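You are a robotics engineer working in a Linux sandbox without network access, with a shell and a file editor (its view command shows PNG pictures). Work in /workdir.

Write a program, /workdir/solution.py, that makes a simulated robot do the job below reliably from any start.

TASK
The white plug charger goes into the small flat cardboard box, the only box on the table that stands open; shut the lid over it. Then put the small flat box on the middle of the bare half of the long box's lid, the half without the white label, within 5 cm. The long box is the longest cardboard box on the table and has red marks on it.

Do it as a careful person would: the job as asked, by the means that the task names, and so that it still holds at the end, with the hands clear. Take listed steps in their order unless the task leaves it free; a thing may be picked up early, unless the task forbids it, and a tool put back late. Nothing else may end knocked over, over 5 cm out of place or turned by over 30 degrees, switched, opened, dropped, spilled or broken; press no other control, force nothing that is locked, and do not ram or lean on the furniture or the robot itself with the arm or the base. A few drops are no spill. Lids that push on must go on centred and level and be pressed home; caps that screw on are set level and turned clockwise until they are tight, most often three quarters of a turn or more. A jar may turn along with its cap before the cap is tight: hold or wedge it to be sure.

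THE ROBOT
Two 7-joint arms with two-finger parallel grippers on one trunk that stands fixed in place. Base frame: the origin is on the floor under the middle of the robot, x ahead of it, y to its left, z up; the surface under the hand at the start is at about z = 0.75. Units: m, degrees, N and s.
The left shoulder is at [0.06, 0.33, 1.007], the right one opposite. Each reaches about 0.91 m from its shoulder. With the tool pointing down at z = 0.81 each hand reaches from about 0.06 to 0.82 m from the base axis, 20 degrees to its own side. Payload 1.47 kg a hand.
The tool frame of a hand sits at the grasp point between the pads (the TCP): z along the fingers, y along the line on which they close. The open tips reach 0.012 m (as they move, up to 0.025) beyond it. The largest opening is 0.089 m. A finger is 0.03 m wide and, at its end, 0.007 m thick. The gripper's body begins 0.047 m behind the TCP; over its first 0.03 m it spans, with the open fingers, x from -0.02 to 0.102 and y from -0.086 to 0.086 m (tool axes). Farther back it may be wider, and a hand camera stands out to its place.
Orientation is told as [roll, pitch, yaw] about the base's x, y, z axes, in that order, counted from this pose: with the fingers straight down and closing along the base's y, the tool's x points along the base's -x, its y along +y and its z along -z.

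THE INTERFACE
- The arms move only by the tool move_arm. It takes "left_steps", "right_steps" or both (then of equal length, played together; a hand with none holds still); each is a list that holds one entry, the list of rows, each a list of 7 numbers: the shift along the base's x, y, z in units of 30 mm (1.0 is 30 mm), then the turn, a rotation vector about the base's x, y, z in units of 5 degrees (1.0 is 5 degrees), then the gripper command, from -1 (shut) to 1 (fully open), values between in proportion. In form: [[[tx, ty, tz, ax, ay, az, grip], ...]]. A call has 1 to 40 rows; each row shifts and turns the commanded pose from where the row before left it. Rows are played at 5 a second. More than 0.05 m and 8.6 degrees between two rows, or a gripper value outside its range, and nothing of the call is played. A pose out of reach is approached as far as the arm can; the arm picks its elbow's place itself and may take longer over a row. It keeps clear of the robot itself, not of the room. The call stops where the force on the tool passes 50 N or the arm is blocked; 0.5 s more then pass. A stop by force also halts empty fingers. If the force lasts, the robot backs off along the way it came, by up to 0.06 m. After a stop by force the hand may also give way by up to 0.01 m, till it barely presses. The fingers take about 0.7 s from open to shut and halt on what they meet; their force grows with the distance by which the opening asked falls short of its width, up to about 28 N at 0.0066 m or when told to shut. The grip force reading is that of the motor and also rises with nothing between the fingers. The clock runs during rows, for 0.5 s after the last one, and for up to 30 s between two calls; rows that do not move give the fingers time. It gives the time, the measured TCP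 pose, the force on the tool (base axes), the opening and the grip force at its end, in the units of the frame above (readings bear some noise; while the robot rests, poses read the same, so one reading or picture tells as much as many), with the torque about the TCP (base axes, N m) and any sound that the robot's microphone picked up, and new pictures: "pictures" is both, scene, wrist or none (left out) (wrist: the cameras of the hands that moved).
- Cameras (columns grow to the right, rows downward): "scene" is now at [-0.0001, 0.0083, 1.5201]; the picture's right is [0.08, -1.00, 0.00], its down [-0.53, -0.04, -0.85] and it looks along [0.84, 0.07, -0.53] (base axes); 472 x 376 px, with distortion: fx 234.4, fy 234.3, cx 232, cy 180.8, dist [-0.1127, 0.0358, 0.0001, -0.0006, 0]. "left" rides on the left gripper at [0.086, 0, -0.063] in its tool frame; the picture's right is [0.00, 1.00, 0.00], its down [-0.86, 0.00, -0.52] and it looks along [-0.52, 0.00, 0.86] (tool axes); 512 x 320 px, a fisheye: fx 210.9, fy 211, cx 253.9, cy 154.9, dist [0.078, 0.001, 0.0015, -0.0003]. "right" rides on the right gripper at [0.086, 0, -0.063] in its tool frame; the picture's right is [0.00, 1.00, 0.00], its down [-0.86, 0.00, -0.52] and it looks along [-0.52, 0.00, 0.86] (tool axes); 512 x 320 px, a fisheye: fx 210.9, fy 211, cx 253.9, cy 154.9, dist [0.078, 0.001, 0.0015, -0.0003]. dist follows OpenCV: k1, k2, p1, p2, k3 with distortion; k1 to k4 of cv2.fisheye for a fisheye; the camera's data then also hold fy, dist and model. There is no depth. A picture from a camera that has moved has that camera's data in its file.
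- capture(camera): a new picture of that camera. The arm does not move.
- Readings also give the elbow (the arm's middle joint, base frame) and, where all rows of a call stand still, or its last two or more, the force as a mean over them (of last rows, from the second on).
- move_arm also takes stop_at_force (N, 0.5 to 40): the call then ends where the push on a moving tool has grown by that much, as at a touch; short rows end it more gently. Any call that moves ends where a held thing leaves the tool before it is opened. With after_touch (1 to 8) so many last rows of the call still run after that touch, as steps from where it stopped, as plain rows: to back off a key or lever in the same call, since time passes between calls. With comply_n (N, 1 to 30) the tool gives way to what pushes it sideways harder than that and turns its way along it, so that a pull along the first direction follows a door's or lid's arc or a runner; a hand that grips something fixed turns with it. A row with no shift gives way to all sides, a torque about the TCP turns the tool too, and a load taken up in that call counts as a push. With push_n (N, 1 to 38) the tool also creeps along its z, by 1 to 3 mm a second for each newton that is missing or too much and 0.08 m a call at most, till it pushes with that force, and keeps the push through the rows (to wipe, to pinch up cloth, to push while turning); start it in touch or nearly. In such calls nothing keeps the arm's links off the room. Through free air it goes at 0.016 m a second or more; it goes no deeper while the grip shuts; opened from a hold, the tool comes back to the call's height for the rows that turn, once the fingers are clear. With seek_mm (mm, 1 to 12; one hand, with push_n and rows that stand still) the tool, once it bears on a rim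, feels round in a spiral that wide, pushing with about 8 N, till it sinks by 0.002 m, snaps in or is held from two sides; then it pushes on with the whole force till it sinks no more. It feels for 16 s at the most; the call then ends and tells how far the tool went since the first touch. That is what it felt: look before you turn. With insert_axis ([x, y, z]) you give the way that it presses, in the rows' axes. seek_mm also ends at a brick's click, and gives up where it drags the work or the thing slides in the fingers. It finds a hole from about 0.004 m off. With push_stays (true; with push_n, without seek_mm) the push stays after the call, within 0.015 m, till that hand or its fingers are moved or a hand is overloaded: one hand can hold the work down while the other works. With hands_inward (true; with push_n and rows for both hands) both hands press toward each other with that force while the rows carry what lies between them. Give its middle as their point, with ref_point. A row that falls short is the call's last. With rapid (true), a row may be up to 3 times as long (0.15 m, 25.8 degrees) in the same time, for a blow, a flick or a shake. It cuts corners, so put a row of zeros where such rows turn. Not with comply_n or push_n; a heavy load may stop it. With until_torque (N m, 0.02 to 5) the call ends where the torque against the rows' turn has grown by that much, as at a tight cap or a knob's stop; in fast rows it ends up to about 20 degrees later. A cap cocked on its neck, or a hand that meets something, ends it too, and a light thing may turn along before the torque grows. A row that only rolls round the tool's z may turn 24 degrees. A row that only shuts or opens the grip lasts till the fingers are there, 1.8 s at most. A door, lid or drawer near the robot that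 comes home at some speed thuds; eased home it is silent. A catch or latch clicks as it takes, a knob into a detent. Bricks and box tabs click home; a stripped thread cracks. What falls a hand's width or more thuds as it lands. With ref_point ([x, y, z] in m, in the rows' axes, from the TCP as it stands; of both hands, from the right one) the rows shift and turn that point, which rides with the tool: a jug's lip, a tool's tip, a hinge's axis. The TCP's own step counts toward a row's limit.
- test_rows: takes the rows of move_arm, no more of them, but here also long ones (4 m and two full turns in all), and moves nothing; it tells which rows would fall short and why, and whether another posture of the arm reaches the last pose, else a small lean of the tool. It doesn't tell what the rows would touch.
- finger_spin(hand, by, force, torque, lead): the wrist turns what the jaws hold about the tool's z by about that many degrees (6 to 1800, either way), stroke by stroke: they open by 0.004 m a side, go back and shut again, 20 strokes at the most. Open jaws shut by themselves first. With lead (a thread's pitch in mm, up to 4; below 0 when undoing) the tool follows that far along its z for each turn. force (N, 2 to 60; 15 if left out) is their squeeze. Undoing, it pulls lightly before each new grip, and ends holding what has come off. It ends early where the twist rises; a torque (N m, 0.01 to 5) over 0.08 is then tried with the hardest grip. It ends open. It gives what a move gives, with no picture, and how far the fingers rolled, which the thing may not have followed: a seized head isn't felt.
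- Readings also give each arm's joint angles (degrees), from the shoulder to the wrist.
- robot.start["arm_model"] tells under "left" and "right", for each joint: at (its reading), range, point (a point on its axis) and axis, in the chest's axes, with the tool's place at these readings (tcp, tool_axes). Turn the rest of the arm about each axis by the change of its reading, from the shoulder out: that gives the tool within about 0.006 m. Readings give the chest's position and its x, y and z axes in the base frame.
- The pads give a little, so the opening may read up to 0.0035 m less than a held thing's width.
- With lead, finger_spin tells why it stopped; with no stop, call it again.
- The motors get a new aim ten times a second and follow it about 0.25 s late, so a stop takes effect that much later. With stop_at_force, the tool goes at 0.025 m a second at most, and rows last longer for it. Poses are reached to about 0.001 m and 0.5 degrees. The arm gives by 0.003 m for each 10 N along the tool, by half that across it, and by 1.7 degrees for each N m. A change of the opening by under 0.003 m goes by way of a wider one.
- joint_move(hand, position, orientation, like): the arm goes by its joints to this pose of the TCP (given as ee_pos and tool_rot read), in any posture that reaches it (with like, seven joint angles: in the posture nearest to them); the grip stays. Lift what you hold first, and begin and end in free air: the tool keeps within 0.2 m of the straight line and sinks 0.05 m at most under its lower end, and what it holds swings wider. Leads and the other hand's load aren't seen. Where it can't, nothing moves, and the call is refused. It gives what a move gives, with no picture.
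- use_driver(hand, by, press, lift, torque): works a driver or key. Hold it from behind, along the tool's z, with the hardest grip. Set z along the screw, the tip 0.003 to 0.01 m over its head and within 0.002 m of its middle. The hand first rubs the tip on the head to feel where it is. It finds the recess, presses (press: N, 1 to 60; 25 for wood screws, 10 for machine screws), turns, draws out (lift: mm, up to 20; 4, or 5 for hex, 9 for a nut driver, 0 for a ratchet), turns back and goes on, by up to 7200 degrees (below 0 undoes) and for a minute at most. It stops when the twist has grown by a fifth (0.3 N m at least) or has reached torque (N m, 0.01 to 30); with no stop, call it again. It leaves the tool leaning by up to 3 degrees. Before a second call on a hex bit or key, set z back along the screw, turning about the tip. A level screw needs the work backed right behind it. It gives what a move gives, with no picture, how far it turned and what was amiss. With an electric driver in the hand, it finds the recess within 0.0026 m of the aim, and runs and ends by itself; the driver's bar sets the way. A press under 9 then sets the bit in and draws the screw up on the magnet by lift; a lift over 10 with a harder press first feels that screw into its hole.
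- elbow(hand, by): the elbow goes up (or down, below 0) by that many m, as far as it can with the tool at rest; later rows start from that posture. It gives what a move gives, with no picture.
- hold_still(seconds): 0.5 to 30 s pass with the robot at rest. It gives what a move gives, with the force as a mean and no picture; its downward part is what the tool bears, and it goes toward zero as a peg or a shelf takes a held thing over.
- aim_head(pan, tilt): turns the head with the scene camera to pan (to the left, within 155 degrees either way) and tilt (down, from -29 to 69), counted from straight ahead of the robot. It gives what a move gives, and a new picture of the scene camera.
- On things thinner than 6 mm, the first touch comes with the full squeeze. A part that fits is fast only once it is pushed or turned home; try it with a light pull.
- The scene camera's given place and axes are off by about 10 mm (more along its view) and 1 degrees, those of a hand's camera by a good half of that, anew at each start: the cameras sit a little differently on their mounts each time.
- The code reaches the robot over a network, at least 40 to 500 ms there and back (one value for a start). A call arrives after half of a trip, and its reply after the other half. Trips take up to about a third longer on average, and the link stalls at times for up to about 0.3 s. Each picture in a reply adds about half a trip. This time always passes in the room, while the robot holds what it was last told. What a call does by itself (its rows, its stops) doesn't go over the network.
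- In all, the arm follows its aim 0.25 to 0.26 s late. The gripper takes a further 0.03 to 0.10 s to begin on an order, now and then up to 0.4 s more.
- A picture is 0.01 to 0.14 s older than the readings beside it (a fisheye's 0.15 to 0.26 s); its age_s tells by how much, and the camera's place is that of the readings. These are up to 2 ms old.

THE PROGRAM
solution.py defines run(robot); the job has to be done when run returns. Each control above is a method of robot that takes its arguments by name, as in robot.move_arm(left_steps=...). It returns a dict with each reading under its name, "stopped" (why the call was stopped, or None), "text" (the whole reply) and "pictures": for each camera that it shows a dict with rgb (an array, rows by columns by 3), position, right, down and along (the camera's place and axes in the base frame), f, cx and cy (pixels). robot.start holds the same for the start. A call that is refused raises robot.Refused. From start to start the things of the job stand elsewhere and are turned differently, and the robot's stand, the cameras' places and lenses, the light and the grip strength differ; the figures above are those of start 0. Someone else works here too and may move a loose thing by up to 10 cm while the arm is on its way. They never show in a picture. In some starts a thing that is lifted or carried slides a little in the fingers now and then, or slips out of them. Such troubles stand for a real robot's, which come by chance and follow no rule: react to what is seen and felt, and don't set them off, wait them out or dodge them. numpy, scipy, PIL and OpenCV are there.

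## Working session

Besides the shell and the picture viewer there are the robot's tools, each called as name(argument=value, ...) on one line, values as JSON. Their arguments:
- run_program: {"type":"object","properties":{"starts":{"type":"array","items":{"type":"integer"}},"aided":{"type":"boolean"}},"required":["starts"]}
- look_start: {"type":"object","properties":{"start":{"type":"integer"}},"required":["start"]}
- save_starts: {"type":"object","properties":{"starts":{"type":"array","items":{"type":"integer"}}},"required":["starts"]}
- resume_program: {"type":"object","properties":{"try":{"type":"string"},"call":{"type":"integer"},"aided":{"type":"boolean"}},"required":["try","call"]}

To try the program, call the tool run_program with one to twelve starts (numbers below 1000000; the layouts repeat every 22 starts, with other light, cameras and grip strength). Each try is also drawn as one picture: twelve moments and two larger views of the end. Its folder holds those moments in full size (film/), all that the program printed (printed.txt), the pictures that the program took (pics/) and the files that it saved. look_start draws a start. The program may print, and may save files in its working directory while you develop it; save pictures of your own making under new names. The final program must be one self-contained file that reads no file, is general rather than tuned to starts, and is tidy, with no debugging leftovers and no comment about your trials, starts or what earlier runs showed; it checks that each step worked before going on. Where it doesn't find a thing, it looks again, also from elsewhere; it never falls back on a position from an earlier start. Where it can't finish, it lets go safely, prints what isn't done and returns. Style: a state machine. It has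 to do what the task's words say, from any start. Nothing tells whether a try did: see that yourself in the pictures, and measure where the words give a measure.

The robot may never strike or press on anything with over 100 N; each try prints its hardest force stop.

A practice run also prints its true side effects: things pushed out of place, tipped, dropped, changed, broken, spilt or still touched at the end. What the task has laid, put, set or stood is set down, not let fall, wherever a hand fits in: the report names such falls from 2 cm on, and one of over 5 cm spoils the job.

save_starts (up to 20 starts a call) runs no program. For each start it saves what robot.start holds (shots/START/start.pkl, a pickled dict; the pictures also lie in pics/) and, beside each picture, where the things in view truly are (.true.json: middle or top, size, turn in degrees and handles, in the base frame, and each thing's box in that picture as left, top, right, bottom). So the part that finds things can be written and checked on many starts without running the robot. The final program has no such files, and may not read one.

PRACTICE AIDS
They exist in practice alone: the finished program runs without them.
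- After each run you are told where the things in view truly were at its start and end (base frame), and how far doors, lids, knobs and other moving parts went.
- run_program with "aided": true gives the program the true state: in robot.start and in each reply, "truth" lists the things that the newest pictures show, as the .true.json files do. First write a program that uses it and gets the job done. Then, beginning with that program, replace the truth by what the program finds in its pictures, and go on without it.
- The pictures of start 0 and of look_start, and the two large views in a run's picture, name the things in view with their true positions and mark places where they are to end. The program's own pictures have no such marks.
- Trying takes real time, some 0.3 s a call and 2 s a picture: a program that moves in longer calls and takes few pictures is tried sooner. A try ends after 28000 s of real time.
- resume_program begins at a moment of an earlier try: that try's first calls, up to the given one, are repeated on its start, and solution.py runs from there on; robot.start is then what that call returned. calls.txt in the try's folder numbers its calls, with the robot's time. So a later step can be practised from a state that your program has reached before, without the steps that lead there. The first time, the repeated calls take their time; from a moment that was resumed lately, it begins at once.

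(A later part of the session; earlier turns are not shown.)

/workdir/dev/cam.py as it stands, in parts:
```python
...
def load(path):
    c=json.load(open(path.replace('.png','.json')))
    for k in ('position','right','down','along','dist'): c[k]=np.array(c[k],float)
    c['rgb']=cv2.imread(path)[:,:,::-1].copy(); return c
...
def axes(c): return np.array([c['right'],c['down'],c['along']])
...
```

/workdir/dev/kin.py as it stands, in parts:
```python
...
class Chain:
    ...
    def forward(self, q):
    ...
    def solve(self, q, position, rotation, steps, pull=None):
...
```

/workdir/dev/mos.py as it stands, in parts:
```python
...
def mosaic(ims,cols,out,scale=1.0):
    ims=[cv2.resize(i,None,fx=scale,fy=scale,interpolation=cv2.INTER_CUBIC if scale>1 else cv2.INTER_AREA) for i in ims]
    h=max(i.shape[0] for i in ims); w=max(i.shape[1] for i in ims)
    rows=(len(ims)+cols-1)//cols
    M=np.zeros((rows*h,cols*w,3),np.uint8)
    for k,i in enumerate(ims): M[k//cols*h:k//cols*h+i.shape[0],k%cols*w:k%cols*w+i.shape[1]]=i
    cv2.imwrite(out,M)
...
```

```bash
mkdir -p /workdir/src && cd /workdir && cat > dev/mot.py <<'EOF'
import numpy as np, pickle
from scipy.spatial.transform import Rotation
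DOWN = np.diag([1.0, -1.0, -1.0]); REFERENCE = np.diag([-1.0, 1.0, -1.0])
def attitude(pose):
    pose = np.asarray(pose, float)
    angles = (pose[..., 3:6] * [1, -1, 1]).reshape(-1, 3)
    return (Rotation.from_euler("ZYX", angles, degrees=True).as_matrix() @ DOWN).reshape(pose.shape[:-1] + (3, 3))
class Arm:
    def __init__(self, robot, hand):
        self.robot, self.hand, self.chain = robot, hand, Chain(robot.start, hand)
        self.reply = robot.start; self.grip = 1.0
        self.aim = self.measured()
    def measured(self):
        r = Rotation.from_euler("xyz", self.reply[self.hand + "_tool_rot"], degrees=True).as_matrix() @ REFERENCE
        return np.r_[self.reply[self.hand + "_ee_pos"], Rotation.from_matrix(r @ DOWN).as_euler("ZYX", degrees=True) * [1, -1, 1]]
    def joints(self): return np.radians(self.reply[self.hand + "_joint angles"])
    def travel(self, pose):
        pose = np.array(pose, float); c = self.chain
        side = c.axes[0, 2]
        az = np.degrees(np.arctan2(pose[1] - c.points[0, 1], pose[0] - c.points[0, 0]))
        seeds = np.radians([[side * (az - s), 25, side * s, 100, 0, 60, j] for s in (-50, -25, 0, 25, 50) for j in (-120, 0, 120)])
        q, e = c.solve(seeds, pose[:3], attitude(pose), 25)
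        q = (q + np.pi) % (2 * np.pi) - np.pi
        margin = np.degrees(np.minimum(q - c.low, c.high - q).min(1))
        _, _, P, A = c.forward(q)
        house = (P[:, 3] + 0.075 * A[:, 3])[:, 1]
        cost = 1e4 * e + np.maximum(0, 20 - margin) + np.abs(q[:, 2]) + np.abs(q[:, 4]) + 0.2 * np.abs(q - self.joints()).sum(1) + 300 * np.maximum(0, house - 0.39)
        k = cost.argmin()
        rpy = Rotation.from_matrix(attitude(pose) @ REFERENCE).as_euler("xyz", degrees=True)
        try:
            self.reply = self.robot.joint_move(hand=self.hand, position=pose[:3].tolist(), orientation=rpy.tolist(), like=np.degrees(q[k]).tolist())
        except self.robot.Refused as ex:
            print('refused', self.hand, pose, ex); return False
        self.aim = pose
        print(self.hand, pose.round(3).tolist(), 'cost %.1f' % cost[k], 'plan', np.degrees(q[k]).round().tolist(), 'got', self.reply[self.hand + "_joint angles"], self.reply['stopped'], [l for l in self.reply['text'].split('\n') if 'lean' in l])
        return True
    def look(self, grip=1.0):
        self.reply = self.robot.move_arm(**{self.hand + "_steps": [[[0, 0, 0, 0, 0, 0, grip]] * 2]}, pictures="wrist")
        return self.reply
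def truth(r, name):
    for t in r.get('truth', []):
        if t['name'] == name and ('centre' in t or 'bare' in name): return t
EOF
cat > dev/e5.py <<'EOF'
def run(robot):
    L, R = Arm(robot, 'left'), Arm(robot, 'right'); log = []
    def over(xy, z, heading, pitch=31):
        h = np.radians(heading); d = np.array([np.cos(h), np.sin(h)])
        return np.r_[np.array(xy[:2]) - 0.07 * d, z, heading, pitch, 0]
    L.travel([0.45, 0.25, 1.12, -20, 10, 0]); R.reply = L.reply
    R.travel([0.45, -0.45, 1.10, 0, 15, 0])
    r = robot.aim_head(pan=-5, tilt=48); log.append(('scene', r))
    log.append(('park', L.look())); log.append(('park', R.look()))
    box = truth(r, 'small flat box')['centre']; ch = truth(r, 'plug charger')['centre']; goal = truth(r, 'bare front half of the long box lid')['top']
    az = lambda p, y: np.degrees(np.arctan2(p[1] - y, p[0] - 0.06))
    R.travel(over(ch, 0.95, az(ch, -0.33))); r = R.look(); log.append(('charger', r))
    ch = (truth(r, 'plug charger') or {'centre': ch})['centre']
    R.travel(over(ch, 0.90, az(ch, -0.33) - 40)); log.append(('charger', R.look()))
    R.travel(over(ch, 0.96, az(ch, -0.33) + 45, 20)); log.append(('charger', R.look()))
    for dh, z, p in ((0, 0.95, 31), (55, 0.93, 20), (-50, 0.94, 31)):
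        R.travel(over(box, z, az(box, -0.33) + dh, p)); r = R.look(); log.append(('box', r))
        box = (truth(r, 'small flat box') or {'centre': box})['centre']
    R.travel([0.45, -0.45, 1.10, 0, 15, 0]); L.reply = R.reply
    for dh, z, p in ((0, 0.95, 31), (-50, 0.94, 31), (45, 0.96, 20)):
        L.travel(over(box, z, az(box, 0.33) + dh, p)); log.append(('box', L.look()))
    L.travel(over(goal, 0.99, az(goal, 0.33), 40)); log.append(('long', L.look()))
    L.travel([0.45, 0.25, 1.12, -20, 10, 0])
    pickle.dump(log, open('log.pkl', 'wb'))
EOF
cat dev/kin.py dev/mot.py dev/e5.py > solution.py
```

```text
(no output)
```

run_program(starts=[3,7], aided=true)

```text
start 3: the program ran to its end; ended at 54 s after 27 calls; force stops 0; side effects: none; picture: runs/007_start3/film.png
truly, at the start (base frame, m): plug charger middle [0.729, -0.067, 0.762], turned 79.0 degrees; small flat box top [0.55, 0.13, 0.753], turned 87.0 degrees; small flat box lid middle [0.508, 0.132, 0.828], turned to 95.0 degrees (shut 0.0, open 170.0); small flat box middle [0.55, 0.13, 0.767], turned 87.0 degrees; bare front half of the long box lid top [0.881, 0.163, 0.831], turned -95.0 degrees; free end of the full spare tape roll middle [0.424, 0.539, 0.984], turned to 0.0 degrees (shut -10.0, open 178.0); full spare tape roll middle [0.41, 0.6, 0.984], turned -90.0 degrees; twelve volt two amp adapter box lid middle [0.2, 0.614, 1.008], turned to -0.0 degrees (shut 0.0, open 170.0); twelve volt two amp adapter box middle [0.2, 0.61, 0.984], turned -87.0 degrees; free end of the packing tape roll middle [0.731, -0.327, 0.774], turned to 0.0 degrees (shut -10.0, open 178.0)
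truly, at the end (base frame, m): plug charger middle [0.729, -0.067, 0.762], turned 79.0 degrees; small flat box top [0.55, 0.13, 0.753], turned 87.0 degrees; small flat box lid middle [0.508, 0.132, 0.828], turned to 95.0 degrees (shut 0.0, open 170.0); small flat box middle [0.55, 0.13, 0.767], turned 87.0 degrees; bare front half of the long box lid top [0.881, 0.163, 0.831], turned -95.0 degrees; free end of the full spare tape roll middle [0.424, 0.539, 0.984], turned to 0.0 degrees (shut -10.0, open 178.0); full spare tape roll middle [0.41, 0.6, 0.984], turned -90.0 degrees; free end of the packing tape roll middle [0.731, -0.327, 0.774], turned to 0.0 degrees (shut -10.0, open 178.0); packing tape roll middle [0.75, -0.386, 0.774], turned -90.0 degrees
truly, parts that move: small flat box lid turns from 0 (shut) to 170 (open) degrees: 95 at the start, 95 to 95 on the way, 95 at the end; free end of the full spare tape roll turns from -10 (shut) to 178 (open) degrees: 0 at the start, 0 to 0 on the way, 0 at the end; twelve volt two amp adapter box lid turns from 0 (shut) to 170 (open) degrees: -0 at the start, -0 to -0 on the way, -0 at the end; free end of the packing tape roll turns from -10 (shut) to 178 (open) degrees: 0 at the start, 0 to 0 on the way, 0 at the end; gashed adapter box lid turns from 0 (shut) to 170 (open) degrees: -0 at the start, -0 to -0 on the way, -0 at the end; flat adapter box lid turns from 0 (shut) to 170 (open) degrees: -0 at the start, -0 to -0 on the way, -0 at the end; long box lid turns from 0 (shut) to 170 (open) degrees: -0 at the start, -0 to -0 on the way, -0 at the end; small carton left end flap turns from 0 (shut) to 170 (open) degrees: 0 at the start, 0 to 0 on the way, 0 at the end
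left [0.45, 0.25, 1.12, -20.0, 10.0, 0.0] cost 1.5 plan [-17.0, -25.0, 21.0, 117.0, 12.0, 77.0, -19.0] got [-16.9, -25.1, 21.0, 116.8, 12.0, 77.3, -18.8] None []
right [0.45, -0.45, 1.1, 0.0, 15.0, 0.0] cost 1.2 plan [-19.0, -25.0, -1.0, 124.0, 5.0, 67.0, -21.0] got [-17.6, -24.9, -1.7, 123.6, 4.6, 67.5, -20.4] None []
right [0.664, -0.093, 0.95, 21.461, 31.0, 0.0] cost 0.6 plan [21.0, 18.0, 0.0, 110.0, -0.0, 21.0, -0.0] got [21.0, 17.5, 0.5, 110.1, -0.7, 21.6, 0.6] None []
right [0.663, -0.045, 0.9, -18.539, 31.0, 0.0] cost 1.2 plan [31.0, 30.0, -0.0, 96.0, -37.0, 40.0, 75.0] got [30.7, 29.4, -0.3, 96.0, -37.7, 39.2, 75.4] None []
right [0.701, -0.131, 0.96, 66.461, 20.0, 0.0] cost 1.3 plan [4.0, 32.0, 11.0, 80.0, 12.0, 57.0, -59.0] got [3.4, 32.0, 12.4, 79.6, 11.0, 57.3, -58.2] None []
right [0.499, 0.082, 0.95, 43.191, 31.0, 0.0] cost 0.8 plan [43.0, 9.0, 0.0, 121.0, -0.0, 18.0, -0.0] got [41.3, 9.4, 2.0, 121.5, -1.0, 18.0, 0.7] None []
right [0.56, 0.061, 0.93, 98.191, 20.0, 0.0] cost 1.1 plan [34.0, 28.0, -1.0, 89.0, 23.0, 57.0, -77.0] got [31.7, 27.6, 1.0, 89.3, 21.4, 56.5, -76.5] None []
right [0.48, 0.138, 0.94, -6.809, 31.0, 0.0] cost 1.6 plan [55.0, 23.0, 1.0, 98.0, -37.0, 50.0, 85.0] got [56.2, 22.7, -0.7, 98.2, -36.2, 49.8, 83.8] None []
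right [0.45, -0.45, 1.1, 0.0, 15.0, 0.0] cost 1.2 plan [-19.0, -25.0, -1.0, 124.0, 5.0, 67.0, -21.0] got [-17.8, -25.2, -1.5, 123.9, 4.6, 67.0, -20.3] None []
left [0.485, 0.156, 0.95, -22.203, 31.0, 0.0] cost 1.3 plan [-2.0, -18.0, 27.0, 150.0, 23.0, 17.0, -17.0] got [-1.4, -18.3, 25.8, 149.6, 21.9, 17.1, -16.0] None []
left [0.529, 0.197, 0.94, -72.203, 31.0, 0.0] cost 2.6 plan [-50.0, -3.0, 55.0, 129.0, 44.0, 48.0, -95.0] got [-52.2, -3.6, 57.5, 129.3, 44.0, 48.5, -95.6] None []
left [0.485, 0.103, 0.96, 22.797, 20.0, 0.0] cost 1.8 plan [30.0, -4.0, 4.0, 127.0, -22.0, 48.0, 71.0] got [29.1, -4.4, 5.1, 127.1, -22.2, 48.2, 70.8] None []
left [0.812, 0.177, 0.99, -11.498, 40.0, 0.0] cost 0.8 plan [11.0, 35.0, -0.0, 82.0, 0.0, 23.0, -0.0] got [11.1, 35.0, 0.5, 82.1, -0.6, 22.8, 0.3] None []
left [0.45, 0.25, 1.12, -20.0, 10.0, 0.0] cost 1.4 plan [-17.0, -25.0, 21.0, 117.0, 12.0, 77.0, -19.0] got [-17.3, -25.6, 21.3, 117.3, 12.3, 76.8, -19.0] None []

start 7: the program ran to its end; ended at 56 s after 27 calls; force stops 0; side effects: none; picture: runs/007_start7/film.png
truly, at the start (base frame, m): plug charger middle [0.602, -0.331, 0.762], turned 14.0 degrees; small flat box top [0.648, 0.096, 0.753], turned 179.0 degrees; small flat box lid middle [0.647, 0.053, 0.828], turned to 95.0 degrees (shut 0.0, open 170.0); small flat box middle [0.648, 0.096, 0.767], turned 179.0 degrees; bare front half of the long box lid top [0.831, 0.213, 0.831], turned -95.0 degrees; long box lid middle [0.896, 0.204, 0.829], turned to -0.0 degrees (shut 0.0, open 170.0); long box middle [0.896, 0.207, 0.789], turned -95.0 degrees; small carton back long flap middle [0.961, 0.304, 0.809], turned to 0.0 degrees (shut 0.0, open 170.0); small carton middle [0.949, 0.364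, 0.789], turned 11.0 degrees
truly, at the end (base frame, m): plug charger middle [0.602, -0.331, 0.762], turned 14.0 degrees; small flat box top [0.648, 0.096, 0.753], turned 179.0 degrees; small flat box lid middle [0.647, 0.053, 0.828], turned to 95.0 degrees (shut 0.0, open 170.0); small flat box middle [0.648, 0.096, 0.767], turned 179.0 degrees; bare front half of the long box lid top [0.831, 0.213, 0.831], turned -95.0 degrees; free end of the full spare tape roll middle [0.374, 0.589, 0.984], turned to 0.0 degrees (shut -10.0, open 178.0); full spare tape roll middle [0.36, 0.65, 0.984], turned -90.0 degrees
truly, parts that move: small flat box lid turns from 0 (shut) to 170 (open) degrees: 95 at the start, 95 to 95 on the way, 95 at the end; long box lid turns from 0 (shut) to 170 (open) degrees: -0 at the start, -0 to -0 on the way, -0 at the end; small carton back long flap turns from 0 (shut) to 170 (open) degrees: 0 at the start, 0 to 0 on the way, 0 at the end; free end of the full spare tape roll turns from -10 (shut) to 178 (open) degrees: 0 at the start, 0 to 0 on the way, 0 at the end; free end of the packing tape roll turns from -10 (shut) to 178 (open) degrees: 0 at the start, 0 to 0 on the way, 0 at the end; gashed adapter box lid turns from 0 (shut) to 170 (open) degrees: -0 at the start, -0 to -0 on the way, -0 at the end; flat adapter box lid turns from 0 (shut) to 170 (open) degrees: -0 at the start, -0 to -0 on the way, -0 at the end; small carton left end flap turns from 0 (shut) to 170 (open) degrees: 0 at the start, 0 to 0 on the way, 0 at the end
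left [0.45, 0.25, 1.12, -20.0, 10.0, 0.0] cost 2.2 plan [-17.0, -25.0, 21.0, 117.0, 12.0, 77.0, -19.0] got [90.6, -42.6, -63.7, 101.1, -36.0, 86.7, -120.5] stopped (left hand): the arm was blocked (upper arm on something outside); the commanded pose is now the measured one ['the left upper arm leant on something, up to 55 N']
right [0.45, -0.45, 1.1, 0.0, 15.0, 0.0] cost 1.2 plan [-12.0, -25.0, -6.0, 124.0, 2.0, 67.0, -19.0] got [-11.8, -25.2, -6.3, 123.7, 2.0, 67.1, -18.2] None []
right [0.532, -0.331, 0.95, -0.106, 31.0, 0.0] cost 0.4 plan [-0.0, -14.0, 0.0, 148.0, -0.0, 15.0, 0.0] got [-2.1, -14.3, 2.2, 148.0, 0.9, 15.5, -0.6] None []
right [0.548, -0.286, 0.9, -40.106, 31.0, 0.0] cost 1.5 plan [12.0, -0.0, -0.0, 135.0, -47.0, 33.0, 89.0] got [5.7, 0.1, 5.7, 135.2, -46.7, 33.6, 88.6] None []
right [0.552, -0.38, 0.96, 44.894, 20.0, 0.0] cost 1.4 plan [-8.0, -2.0, -4.0, 124.0, 22.0, 48.0, -70.0] got [-3.5, -1.9, -8.2, 124.4, 22.1, 48.3, -70.2] None []
right [0.591, 0.055, 0.95, 35.923, 31.0, 0.0] cost 0.7 plan [36.0, 19.0, 0.0, 108.0, -0.0, 22.0, 0.0] got [34.5, 18.8, 1.5, 108.4, -1.0, 21.7, 0.8] None []
right [0.649, 0.026, 0.93, 90.923, 20.0, 0.0] cost 1.1 plan [25.0, 40.0, 2.0, 71.0, 19.0, 62.0, -73.0] got [23.3, 39.7, 3.9, 70.6, 17.5, 62.3, -71.9] None []
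right [0.58, 0.113, 0.94, -14.077, 31.0, 0.0] cost 1.5 plan [46.0, 33.0, 2.0, 83.0, -35.0, 54.0, 80.0] got [46.5, 33.1, 1.6, 82.5, -35.3, 54.2, 80.5] None []
right [0.45, -0.45, 1.1, 0.0, 15.0, 0.0] cost 1.2 plan [-19.0, -25.0, -1.0, 124.0, 5.0, 67.0, -21.0] got [-17.6, -25.1, -1.7, 123.6, 4.5, 67.4, -20.3] None []
left [0.583, 0.122, 0.95, -21.701, 31.0, 0.0] cost 1.5 plan [22.0, 3.0, -0.0, 130.0, 0.0, 16.0, 0.0] got [29.1, 2.8, -7.4, 129.7, 0.8, 16.8, -0.6] None []
left [0.626, 0.162, 0.94, -71.701, 31.0, 0.0] cost 1.4 plan [9.0, 16.0, -1.0, 108.0, 38.0, 48.0, -87.0] got [8.2, 15.7, 0.4, 107.9, 38.1, 48.0, -87.3] None []
left [0.584, 0.068, 0.96, 23.299, 20.0, 0.0] cost 1.3 plan [29.0, 14.0, 3.0, 104.0, -22.0, 52.0, 67.0] got [29.0, 14.4, 3.1, 104.3, -22.3, 51.7, 67.4] None []
left [0.762, 0.224, 0.99, -8.629, 40.0, 0.0] cost 0.6 plan [9.0, 23.0, -0.0, 100.0, 0.0, 16.0, -0.0] got [8.2, 23.4, 0.5, 100.1, 0.0, 16.5, -0.3] None []
left [0.45, 0.25, 1.12, -20.0, 10.0, 0.0] cost 1.3 plan [-17.0, -25.0, 21.0, 117.0, 12.0, 77.0, -19.0] got [-17.3, -25.6, 21.3, 117.2, 12.3, 76.9, -18.7] None []
```

```bash
cd /workdir && python3 - <<'EOF'
s=open('dev/e5.py').read()
s=s.replace("    L.travel([0.45, 0.25, 1.12, -20, 10, 0]); R.reply = L.reply\n","""    if robot.start['left_elbow'][1] > 0.40:
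        L.reply = robot.elbow(hand='left', by=0.15); print(L.reply['text'])
    L.travel([0.45, 0.25, 1.12, -20, 10, 0]); R.reply = L.reply
""",1)
open('dev/e5.py','w').write(s)
s=open('dev/mot.py').read()
s=s.replace("        print(self.hand, pose.round(3)","        if self.reply['stopped'] or 'leant' in self.reply['text']: print(self.hand, pose.round(3)")
open('dev/mot.py','w').write(s)
EOF
cat dev/kin.py dev/mot.py dev/e5.py > solution.py
```

```text
(no output)
```

run_program(starts=[29,0,1,2,4,5,6,8,9,10], aided=true)

```text
start 29: the program ran to its end; ended at 53 s after 28 calls; force stops 0; side effects: none; picture: runs/008_start29/film.png
truly, at the start (base frame, m): plug charger middle [0.602, -0.331, 0.762], turned 14.0 degrees; small flat box top [0.648, 0.096, 0.753], turned 179.0 degrees; small flat box lid middle [0.647, 0.053, 0.828], turned to 95.0 degrees (shut 0.0, open 170.0); small flat box middle [0.648, 0.096, 0.767], turned 179.0 degrees; bare front half of the long box lid top [0.831, 0.213, 0.831], turned -95.0 degrees; long box lid middle [0.896, 0.204, 0.829], turned to -0.0 degrees (shut 0.0, open 170.0); long box middle [0.896, 0.207, 0.789], turned -95.0 degrees
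truly, at the end (base frame, m): plug charger middle [0.602, -0.331, 0.762], turned 14.0 degrees; small flat box top [0.648, 0.096, 0.753], turned 179.0 degrees; small flat box lid middle [0.647, 0.053, 0.828], turned to 95.0 degrees (shut 0.0, open 170.0); small flat box middle [0.648, 0.096, 0.767], turned 179.0 degrees; bare front half of the long box lid top [0.831, 0.213, 0.831], turned -95.0 degrees; free end of the full spare tape roll middle [0.374, 0.589, 0.984], turned to 0.0 degrees (shut -10.0, open 178.0); full spare tape roll middle [0.36, 0.65, 0.984], turned -90.0 degrees
truly, parts that move: small flat box lid turns from 0 (shut) to 170 (open) degrees: 95 at the start, 95 to 95 on the way, 95 at the end; long box lid turns from 0 (shut) to 170 (open) degrees: -0 at the start, -0 to -0 on the way, -0 at the end; free end of the full spare tape roll turns from -10 (shut) to 178 (open) degrees: 0 at the start, 0 to 0 on the way, 0 at the end; free end of the packing tape roll turns from -10 (shut) to 178 (open) degrees: 0 at the start, 0 to 0 on the way, 0 at the end; gashed adapter box lid turns from 0 (shut) to 170 (open) degrees: -0 at the start, -0 to -0 on the way, -0 at the end; flat adapter box lid turns from 0 (shut) to 170 (open) degrees: -0 at the start, -0 to -0 on the way, -0 at the end; small carton left end flap turns from 0 (shut) to 170 (open) degrees: 0 at the start, 0 to 0 on the way, 0 at the end; small carton back long flap turns from 0 (shut) to 170 (open) degrees: 0 at the start, 0 to 0 on the way, 0 at the end
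time: 1.4
left_ee_pos: [0.5709, 0.338, 1.0351]
left_tool_rot: [0.0, 0.0, 0.1]
left_ft_force: [0.3, -0.7, -0.5]
left_ft_torque: [-0.03, 0.01, 0.0]
left_grip_width: 0.0889
left_finger_force: 0.0
left_joint angles: [115.7, -16.6, -107.6, 97.8, -16.2, 77.5, -169.0]
left_elbow: [0.1453, 0.4011, 1.2839]
left hand out of reach, approached as far as the arm can: row 1
right_ee_pos: [0.4333, -0.1624, 1.0247]
right_tool_rot: [0.0, 0.0, 0.0]
right_ft_force: [-0.7, 0.2, 0.2]
right_ft_torque: [0.01, 0.0, -0.01]
right_grip_width: 0.0888
right_finger_force: 0.0
right_joint angles: [82.9, -22.5, -50.3, 120.8, -17.8, 74.7, -140.4]
right_elbow: [0.0902, -0.4164, 1.2912]
chest position: [0.0, -0.0001, 1.0071]
chest axes: [[1.0, 0.0, 0.0], [0.0, 1.0, 0.0], [0.0, 0.0, 1.0]]
head pan, tilt: [-10.2, 44.9]

start 0: the program ran to its end; ended at 50 s after 27 calls; force stops 0; side effects: none; picture: runs/008_start0/film.png
truly, at the start (base frame, m): plug charger middle [0.839, -0.347, 0.762], turned 135.0 degrees; small flat box lid middle [0.687, -0.092, 0.828], turned to 95.0 degrees (shut 0.0, open 170.0); small flat box middle [0.729, -0.095, 0.767], turned 85.0 degrees; bare front half of the long box lid top [0.881, 0.163, 0.831], turned -95.0 degrees
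truly, at the end (base frame, m): plug charger middle [0.839, -0.347, 0.762], turned 135.0 degrees; small flat box top [0.729, -0.095, 0.753], turned 85.0 degrees; small flat box lid middle [0.687, -0.092, 0.828], turned to 95.0 degrees (shut 0.0, open 170.0); small flat box middle [0.729, -0.095, 0.767], turned 85.0 degrees; bare front half of the long box lid top [0.881, 0.163, 0.831], turned -95.0 degrees; free end of the full spare tape roll middle [0.424, 0.539, 0.984], turned to 0.0 degrees (shut -10.0, open 178.0); full spare tape roll middle [0.41, 0.6, 0.984], turned -90.0 degrees; free end of the packing tape roll middle [0.731, -0.562, 0.774], turned to 0.0 degrees (shut -10.0, open 178.0)
truly, parts that move: small flat box lid turns from 0 (shut) to 170 (open) degrees: 95 at the start, 95 to 95 on the way, 95 at the end; free end of the full spare tape roll turns from -10 (shut) to 178 (open) degrees: 0 at the start, 0 to 0 on the way, 0 at the end; free end of the packing tape roll turns from -10 (shut) to 178 (open) degrees: 0 at the start, 0 to 0 on the way, 0 at the end; gashed adapter box lid turns from 0 (shut) to 170 (open) degrees: -0 at the start, -0 to -0 on the way, -0 at the end; flat adapter box lid turns from 0 (shut) to 170 (open) degrees: -0 at the start, -0 to -0 on the way, -0 at the end; long box lid turns from 0 (shut) to 170 (open) degrees: -0 at the start, -0 to -0 on the way, -0 at the end; small carton left end flap turns from 0 (shut) to 170 (open) degrees: 0 at the start, 0 to 0 on the way, 0 at the end; small carton back long flap turns from 0 (shut) to 170 (open) degrees: 0 at the start, 0 to 0 on the way, 0 at the end

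start 1: the program ran to its end; ended at 56 s after 27 calls; force stops 0; side effects: none; picture: runs/008_start1/film.png
truly, at the start (base frame, m): plug charger middle [0.725, -0.1, 0.762], turned 180.0 degrees; small flat box top [0.544, 0.089, 0.753], turned 4.0 degrees; small flat box lid middle [0.541, 0.131, 0.828], turned to 95.0 degrees (shut 0.0, open 170.0); small flat box middle [0.544, 0.089, 0.767], turned 4.0 degrees; bare front half of the long box lid top [0.881, 0.163, 0.831], turned -95.0 degrees; free end of the full spare tape roll middle [0.424, 0.539, 0.984], turned to 0.0 degrees (shut -10.0, open 178.0); full spare tape roll middle [0.41, 0.6, 0.984], turned -90.0 degrees
truly, at the end (base frame, m): plug charger middle [0.725, -0.1, 0.762], turned 180.0 degrees; small flat box top [0.544, 0.089, 0.753], turned 4.0 degrees; small flat box lid middle [0.541, 0.131, 0.828], turned to 95.0 degrees (shut 0.0, open 170.0); small flat box middle [0.544, 0.089, 0.767], turned 4.0 degrees; bare front half of the long box lid top [0.881, 0.163, 0.831], turned -95.0 degrees; free end of the full spare tape roll middle [0.424, 0.539, 0.984], turned to 0.0 degrees (shut -10.0, open 178.0); full spare tape roll middle [0.41, 0.6, 0.984], turned -90.0 degrees; free end of the packing tape roll middle [0.731, -0.375, 0.774], turned to 0.0 degrees (shut -10.0, open 178.0); packing tape roll middle [0.75, -0.434, 0.774], turned -90.0 degrees
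truly, parts that move: small flat box lid turns from 0 (shut) to 170 (open) degrees: 95 at the start, 95 to 95 on the way, 95 at the end; free end of the full spare tape roll turns from -10 (shut) to 178 (open) degrees: 0 at the start, 0 to 0 on the way, 0 at the end; free end of the packing tape roll turns from -10 (shut) to 178 (open) degrees: 0 at the start, 0 to 0 on the way, 0 at the end; gashed adapter box lid turns from 0 (shut) to 170 (open) degrees: -0 at the start, -0 to -0 on the way, -0 at the end; flat adapter box lid turns from 0 (shut) to 170 (open) degrees: -0 at the start, -0 to -0 on the way, -0 at the end; long box lid turns from 0 (shut) to 170 (open) degrees: -0 at the start, -0 to -0 on the way, -0 at the end; small carton left end flap turns from 0 (shut) to 170 (open) degrees: 0 at the start, 0 to 0 on the way, 0 at the end; small carton back long flap turns from 0 (shut) to 170 (open) degrees: 0 at the start, 0 to 0 on the way, 0 at the end

start 2: the program ran to its end; ended at 53 s after 27 calls; force stops 0; side effects: none; picture: runs/008_start2/film.png
truly, at the start (base frame, m): plug charger middle [0.572, -0.284, 0.762], turned 113.0 degrees; small flat box top [0.655, -0.026, 0.753], turned 5.0 degrees; small flat box lid middle [0.651, 0.016, 0.828], turned to 95.0 degrees (shut 0.0, open 170.0); small flat box middle [0.655, -0.026, 0.767], turned 5.0 degrees; bare front half of the long box lid top [0.831, 0.163, 0.831], turned -95.0 degrees; free end of the full spare tape roll middle [0.374, 0.539, 0.984], turned to 0.0 degrees (shut -10.0, open 178.0)
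truly, at the end (base frame, m): plug charger middle [0.572, -0.284, 0.762], turned 113.0 degrees; small flat box top [0.655, -0.026, 0.753], turned 5.0 degrees; small flat box lid middle [0.651, 0.016, 0.828], turned to 95.0 degrees (shut 0.0, open 170.0); small flat box middle [0.655, -0.026, 0.767], turned 5.0 degrees; bare front half of the long box lid top [0.831, 0.163, 0.831], turned -95.0 degrees; free end of the full spare tape roll middle [0.374, 0.539, 0.984], turned to 0.0 degrees (shut -10.0, open 178.0); full spare tape roll middle [0.36, 0.6, 0.984], turned -90.0 degrees; free end of the packing tape roll middle [0.748, -0.441, 0.774], turned to 0.0 degrees (shut -10.0, open 178.0)
truly, parts that move: small flat box lid turns from 0 (shut) to 170 (open) degrees: 95 at the start, 95 to 95 on the way, 95 at the end; free end of the full spare tape roll turns from -10 (shut) to 178 (open) degrees: 0 at the start, 0 to 0 on the way, 0 at the end; free end of the packing tape roll turns from -10 (shut) to 178 (open) degrees: 0 at the start, 0 to 0 on the way, 0 at the end; gashed adapter box lid turns from 0 (shut) to 170 (open) degrees: -0 at the start, -0 to -0 on the way, -0 at the end; flat adapter box lid turns from 0 (shut) to 170 (open) degrees: -0 at the start, -0 to -0 on the way, -0 at the end; long box lid turns from 0 (shut) to 170 (open) degrees: -0 at the start, -0 to -0 on the way, -0 at the end; small carton left end flap turns from 0 (shut) to 170 (open) degrees: 0 at the start, 0 to 0 on the way, 0 at the end; small carton back long flap turns from 0 (shut) to 170 (open) degrees: 0 at the start, 0 to 0 on the way, 0 at the end

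start 4: the program ran to its end; ended at 58 s after 27 calls; force stops 0; side effects: none; picture: runs/008_start4/film.png
truly, at the start (base frame, m): plug charger middle [0.51, -0.353, 0.762], turned -155.0 degrees; small flat box lid middle [0.469, -0.074, 0.828], turned to 95.0 degrees (shut 0.0, open 170.0); small flat box middle [0.511, -0.07, 0.767], turned 96.0 degrees; bare front half of the long box lid top [0.881, 0.163, 0.831], turned -95.0 degrees; free end of the packing tape roll middle [0.574, -0.441, 0.774], turned to 0.0 degrees (shut -10.0, open 178.0); packing tape roll middle [0.593, -0.5, 0.774], turned -90.0 degrees
truly, at the end (base frame, m): plug charger middle [0.51, -0.353, 0.762], turned -155.0 degrees; small flat box top [0.511, -0.07, 0.753], turned 96.0 degrees; small flat box lid middle [0.469, -0.074, 0.828], turned to 95.0 degrees (shut 0.0, open 170.0); small flat box middle [0.511, -0.07, 0.767], turned 96.0 degrees; bare front half of the long box lid top [0.881, 0.163, 0.831], turned -95.0 degrees; free end of the full spare tape roll middle [0.424, 0.539, 0.984], turned to 0.0 degrees (shut -10.0, open 178.0); free end of the packing tape roll middle [0.574, -0.441, 0.774], turned to 0.0 degrees (shut -10.0, open 178.0); packing tape roll middle [0.593, -0.5, 0.774], turned -90.0 degrees; full spare tape roll middle [0.41, 0.6, 0.984], turned -90.0 degrees
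truly, parts that move: small flat box lid turns from 0 (shut) to 170 (open) degrees: 95 at the start, 95 to 95 on the way, 95 at the end; free end of the packing tape roll turns from -10 (shut) to 178 (open) degrees: 0 at the start, 0 to 0 on the way, 0 at the end; free end of the full spare tape roll turns from -10 (shut) to 178 (open) degrees: 0 at the start, 0 to 0 on the way, 0 at the end; flat adapter box lid turns from 0 (shut) to 170 (open) degrees: -0 at the start, -0 to -0 on the way, -0 at the end; long box lid turns from 0 (shut) to 170 (open) degrees: -0 at the start, -0 to -0 on the way, -0 at the end; small carton left end flap turns from 0 (shut) to 170 (open) degrees: 0 at the start, 0 to 0 on the way, 0 at the end; small carton back long flap turns from 0 (shut) to 170 (open) degrees: 0 at the start, 0 to 0 on the way, 0 at the end; small carton front long flap turns from 0 (shut) to 170 (open) degrees: -0 at the start, -0 to -0 on the way, -0 at the end

start 5: the program ran to its end; ended at 55 s after 27 calls; force stops 0; side effects: none; picture: runs/008_start5/film.png
truly, at the start (base frame, m): plug charger middle [0.708, -0.26, 0.762], turned 124.0 degrees; small flat box top [0.541, -0.142, 0.753], turned 178.0 degrees; small flat box lid middle [0.539, -0.185, 0.828], turned to 95.0 degrees (shut 0.0, open 170.0); small flat box middle [0.541, -0.142, 0.767], turned 178.0 degrees; bare front half of the long box lid top [0.881, 0.163, 0.831], turned -95.0 degrees; free end of the packing tape roll middle [0.731, -0.309, 0.774], turned to 0.0 degrees (shut -10.0, open 178.0); packing tape roll middle [0.75, -0.368, 0.774], turned -90.0 degrees
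truly, at the end (base frame, m): plug charger middle [0.708, -0.26, 0.762], turned 124.0 degrees; small flat box top [0.541, -0.142, 0.753], turned 178.0 degrees; small flat box lid middle [0.539, -0.185, 0.828], turned to 95.0 degrees (shut 0.0, open 170.0); small flat box middle [0.541, -0.142, 0.767], turned 178.0 degrees; bare front half of the long box lid top [0.881, 0.163, 0.831], turned -95.0 degrees; free end of the full spare tape roll middle [0.424, 0.539, 0.984], turned to 0.0 degrees (shut -10.0, open 178.0); full spare tape roll middle [0.41, 0.6, 0.984], turned -90.0 degrees
truly, parts that move: small flat box lid turns from 0 (shut) to 170 (open) degrees: 95 at the start, 95 to 95 on the way, 95 at the end; free end of the packing tape roll turns from -10 (shut) to 178 (open) degrees: 0 at the start, 0 to 0 on the way, 0 at the end; free end of the full spare tape roll turns from -10 (shut) to 178 (open) degrees: 0 at the start, 0 to 0 on the way, 0 at the end; gashed adapter box lid turns from 0 (shut) to 170 (open) degrees: -0 at the start, -0 to -0 on the way, -0 at the end; flat adapter box lid turns from 0 (shut) to 170 (open) degrees: -0 at the start, -0 to -0 on the way, -0 at the end; long box lid turns from 0 (shut) to 170 (open) degrees: -0 at the start, -0 to -0 on the way, -0 at the end; small carton back long flap turns from 0 (shut) to 170 (open) degrees: 0 at the start, 0 to 0 on the way, 0 at the end; small carton left end flap turns from 0 (shut) to 170 (open) degrees: 0 at the start, 0 to 0 on the way, 0 at the end

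start 6: the program ran to its end; ended at 61 s after 27 calls; force stops 0; side effects: none; picture: runs/008_start6/film.png
truly, at the start (base frame, m): plug charger middle [0.761, -0.251, 0.762], turned 97.0 degrees; small flat box top [0.475, -0.111, 0.753], turned 2.0 degrees; small flat box lid middle [0.474, -0.069, 0.828], turned to 95.0 degrees (shut 0.0, open 170.0); small flat box middle [0.475, -0.111, 0.767], turned 2.0 degrees; bare front half of the long box lid top [0.831, 0.213, 0.831], turned -95.0 degrees; free end of the packing tape roll middle [0.745, -0.391, 0.774], turned to 0.0 degrees (shut -10.0, open 178.0); free end of the full spare tape roll middle [0.374, 0.589, 0.984], turned to 0.0 degrees (shut -10.0, open 178.0)
truly, at the end (base frame, m): plug charger middle [0.761, -0.251, 0.762], turned 97.0 degrees; small flat box top [0.475, -0.111, 0.753], turned 2.0 degrees; small flat box lid middle [0.474, -0.069, 0.828], turned to 95.0 degrees (shut 0.0, open 170.0); small flat box middle [0.475, -0.111, 0.767], turned 2.0 degrees; bare front half of the long box lid top [0.831, 0.213, 0.831], turned -95.0 degrees; free end of the full spare tape roll middle [0.374, 0.589, 0.984], turned to 0.0 degrees (shut -10.0, open 178.0); full spare tape roll middle [0.36, 0.65, 0.984], turned -90.0 degrees; free end of the packing tape roll middle [0.745, -0.391, 0.774], turned to 0.0 degrees (shut -10.0, open 178.0)
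truly, parts that move: small flat box lid turns from 0 (shut) to 170 (open) degrees: 95 at the start, 95 to 95 on the way, 95 at the end; free end of the packing tape roll turns from -10 (shut) to 178 (open) degrees: 0 at the start, 0 to 0 on the way, 0 at the end; free end of the full spare tape roll turns from -10 (shut) to 178 (open) degrees: 0 at the start, 0 to 0 on the way, 0 at the end; gashed adapter box lid turns from 0 (shut) to 170 (open) degrees: -0 at the start, -0 to -0 on the way, -0 at the end; flat adapter box lid turns from 0 (shut) to 170 (open) degrees: -0 at the start, -0 to -0 on the way, -0 at the end; long box lid turns from 0 (shut) to 170 (open) degrees: -0 at the start, -0 to -0 on the way, -0 at the end; small carton back long flap turns from 0 (shut) to 170 (open) degrees: 0 at the start, 0 to 0 on the way, 0 at the end; small carton front long flap turns from 0 (shut) to 170 (open) degrees: -0 at the start, -0 to -0 on the way, -0 at the end

start 8: the program ran to its end; ended at 60 s after 27 calls; force stops 0; side effects: none; picture: runs/008_start8/film.png
truly, at the start (base frame, m): plug charger middle [0.702, -0.464, 0.762], turned -29.0 degrees; small flat box top [0.537, -0.16, 0.753], turned -95.0 degrees; small flat box lid middle [0.579, -0.164, 0.828], turned to 95.0 degrees (shut 0.0, open 170.0); small flat box middle [0.537, -0.16, 0.767], turned -95.0 degrees; bare front half of the long box lid top [0.831, 0.163, 0.831], turned -95.0 degrees
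truly, at the end (base frame, m): plug charger middle [0.702, -0.464, 0.762], turned -29.0 degrees; small flat box top [0.537, -0.16, 0.753], turned -95.0 degrees; small flat box lid middle [0.579, -0.164, 0.828], turned to 95.0 degrees (shut 0.0, open 170.0); small flat box middle [0.537, -0.16, 0.767], turned -95.0 degrees; bare front half of the long box lid top [0.831, 0.163, 0.831], turned -95.0 degrees; free end of the full spare tape roll middle [0.374, 0.539, 0.984], turned to 0.0 degrees (shut -10.0, open 178.0); full spare tape roll middle [0.36, 0.6, 0.984], turned -90.0 degrees; free end of the packing tape roll middle [0.681, -0.56, 0.774], turned to 0.0 degrees (shut -10.0, open 178.0); packing tape roll middle [0.7, -0.619, 0.774], turned -90.0 degrees
truly, parts that move: small flat box lid turns from 0 (shut) to 170 (open) degrees: 95 at the start, 95 to 95 on the way, 95 at the end; free end of the packing tape roll turns from -10 (shut) to 178 (open) degrees: 0 at the start, 0 to 0 on the way, 0 at the end; free end of the full spare tape roll turns from -10 (shut) to 178 (open) degrees: 0 at the start, 0 to 0 on the way, 0 at the end; gashed adapter box lid turns from 0 (shut) to 170 (open) degrees: -0 at the start, -0 to -0 on the way, -0 at the end; flat adapter box lid turns from 0 (shut) to 170 (open) degrees: -0 at the start, -0 to -0 on the way, -0 at the end; long box lid turns from 0 (shut) to 170 (open) degrees: -0 at the start, -0 to -0 on the way, -0 at the end; small carton back long flap turns from 0 (shut) to 170 (open) degrees: 0 at the start, 0 to 0 on the way, 0 at the end; small carton front long flap turns from 0 (shut) to 170 (open) degrees: -0 at the start, -0 to -0 on the way, -0 at the end

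start 9: the program ran to its end; ended at 59 s after 27 calls; force stops 0; side effects: none; picture: runs/008_start9/film.png
truly, at the start (base frame, m): plug charger middle [0.547, -0.366, 0.762], turned 51.0 degrees; small flat box top [0.51, -0.07, 0.753], turned 0.0 degrees; small flat box lid middle [0.51, -0.028, 0.828], turned to 95.0 degrees (shut 0.0, open 170.0); small flat box middle [0.51, -0.07, 0.767], turned 0.0 degrees; bare front half of the long box lid top [0.881, 0.163, 0.831], turned -95.0 degrees; free end of the full spare tape roll middle [0.424, 0.539, 0.984], turned to 0.0 degrees (shut -10.0, open 178.0); free end of the packing tape roll middle [0.611, -0.441, 0.774], turned to 0.0 degrees (shut -10.0, open 178.0)
truly, at the end (base frame, m): plug charger middle [0.547, -0.366, 0.762], turned 51.0 degrees; small flat box top [0.51, -0.07, 0.753], turned 0.0 degrees; small flat box lid middle [0.51, -0.028, 0.828], turned to 95.0 degrees (shut 0.0, open 170.0); small flat box middle [0.51, -0.07, 0.767], turned 0.0 degrees; bare front half of the long box lid top [0.881, 0.163, 0.831], turned -95.0 degrees; free end of the full spare tape roll middle [0.424, 0.539, 0.984], turned to 0.0 degrees (shut -10.0, open 178.0); free end of the packing tape roll middle [0.611, -0.441, 0.774], turned to 0.0 degrees (shut -10.0, open 178.0); packing tape roll middle [0.63, -0.5, 0.774], turned -90.0 degrees; full spare tape roll middle [0.41, 0.6, 0.984], turned -90.0 degrees
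truly, parts that move: small flat box lid turns from 0 (shut) to 170 (open) degrees: 95 at the start, 95 to 95 on the way, 95 at the end; free end of the full spare tape roll turns from -10 (shut) to 178 (open) degrees: 0 at the start, 0 to 0 on the way, 0 at the end; free end of the packing tape roll turns from -10 (shut) to 178 (open) degrees: 0 at the start, 0 to 0 on the way, 0 at the end; flat adapter box lid turns from 0 (shut) to 170 (open) degrees: -0 at the start, -0 to -0 on the way, -0 at the end; long box lid turns from 0 (shut) to 170 (open) degrees: -0 at the start, -0 to -0 on the way, -0 at the end; small carton left end flap turns from 0 (shut) to 170 (open) degrees: 0 at the start, 0 to 0 on the way, 0 at the end; small carton back long flap turns from 0 (shut) to 170 (open) degrees: 0 at the start, 0 to 0 on the way, 0 at the end; small carton front long flap turns from 0 (shut) to 170 (open) degrees: -0 at the start, -0 to -0 on the way, -0 at the end

start 10: the program ran to its end; ended at 64 s after 27 calls; force stops 0; side effects: none; picture: runs/008_start10/film.png
truly, at the start (base frame, m): plug charger middle [0.804, -0.285, 0.762], turned 57.0 degrees; small flat box top [0.523, -0.204, 0.753], turned -90.0 degrees; small flat box lid middle [0.566, -0.204, 0.828], turned to 95.0 degrees (shut 0.0, open 170.0); small flat box middle [0.523, -0.204, 0.767], turned -90.0 degrees; bare front half of the long box lid top [0.881, 0.163, 0.831], turned -95.0 degrees
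truly, at the end (base frame, m): plug charger middle [0.804, -0.285, 0.762], turned 57.0 degrees; small flat box top [0.523, -0.204, 0.753], turned -90.0 degrees; small flat box lid middle [0.566, -0.204, 0.828], turned to 95.0 degrees (shut 0.0, open 170.0); small flat box middle [0.523, -0.204, 0.767], turned -90.0 degrees; bare front half of the long box lid top [0.881, 0.163, 0.831], turned -95.0 degrees; free end of the full spare tape roll middle [0.424, 0.539, 0.984], turned to 0.0 degrees (shut -10.0, open 178.0); full spare tape roll middle [0.41, 0.6, 0.984], turned -90.0 degrees; free end of the packing tape roll middle [0.731, -0.555, 0.774], turned to 0.0 degrees (shut -10.0, open 178.0)
truly, parts that move: small flat box lid turns from 0 (shut) to 170 (open) degrees: 95 at the start, 95 to 95 on the way, 95 at the end; free end of the full spare tape roll turns from -10 (shut) to 178 (open) degrees: 0 at the start, 0 to 0 on the way, 0 at the end; free end of the packing tape roll turns from -10 (shut) to 178 (open) degrees: 0 at the start, 0 to 0 on the way, 0 at the end; gashed adapter box lid turns from 0 (shut) to 170 (open) degrees: -0 at the start, -0 to -0 on the way, -0 at the end; flat adapter box lid turns from 0 (shut) to 170 (open) degrees: -0 at the start, -0 to -0 on the way, -0 at the end; long box lid turns from 0 (shut) to 170 (open) degrees: -0 at the start, -0 to -0 on the way, -0 at the end; small carton back long flap turns from 0 (shut) to 170 (open) degrees: 0 at the start, 0 to 0 on the way, 0 at the end; small carton front long flap turns from 0 (shut) to 170 (open) degrees: -0 at the start, -0 to -0 on the way, -0 at the end
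```

```bash
cd /workdir && cat > dev/data.py <<'EOF'
import pickle, glob, numpy as np
def logs(pats=('runs/007_*','runs/008_*')):
    for p in pats:
        for d in sorted(glob.glob('/workdir/'+p)):
            for i,(tag,r) in enumerate(pickle.load(open(d+'/log.pkl','rb'))):
                for cam,pic in r['pictures'].items():
                    yield d.split('/')[-1],i,tag,cam,pic,r
def truth(r, name):
    for t in r.get('truth', []):
        if t['name'] == name and ('centre' in t or 'bare' in name): return t
EOF
python3 - <<'EOF'
import sys; sys.path.insert(0,'dev')
from data import *; from mos import mosaic; import cv2
ims=[];fs=[]
for d,i,tag,cam,pic,r in logs():
    if tag=='scene':
        ims.append(pic['rgb'][30:290,60:440,::-1].copy()); cv2.putText(ims[-1],d,(3,12),0,0.4,(255,255,255))
mosaic(ims,4,'/tmp/a.png',1.2)
ims=[]
for d,i,tag,cam,pic,r in logs():
    if (i==7 and d in('008_start0','008_start1','008_start5')) or (i==10 and d in ('008_start8','008_start29','008_start2')):
        im=pic['rgb'].astype(np.float32); im=cv2.GaussianBlur(im,(0,0),0.7)
        a=im[...,2]/(im[...,0]+3); g=im[...,1]/(im[...,0]+3)
        ims+= [pic['rgb'][:,:,::-1].copy(), cv2.applyColorMap(np.clip(a*255,0,255).astype(np.uint8),cv2.COLORMAP_TURBO),cv2.applyColorMap(np.clip((g-0.5)*2*255,0,255).astype(np.uint8),cv2.COLORMAP_TURBO)]
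mosaic(ims,3,'/tmp/b.png',1.0)
EOF
```

```text
(no output)
```

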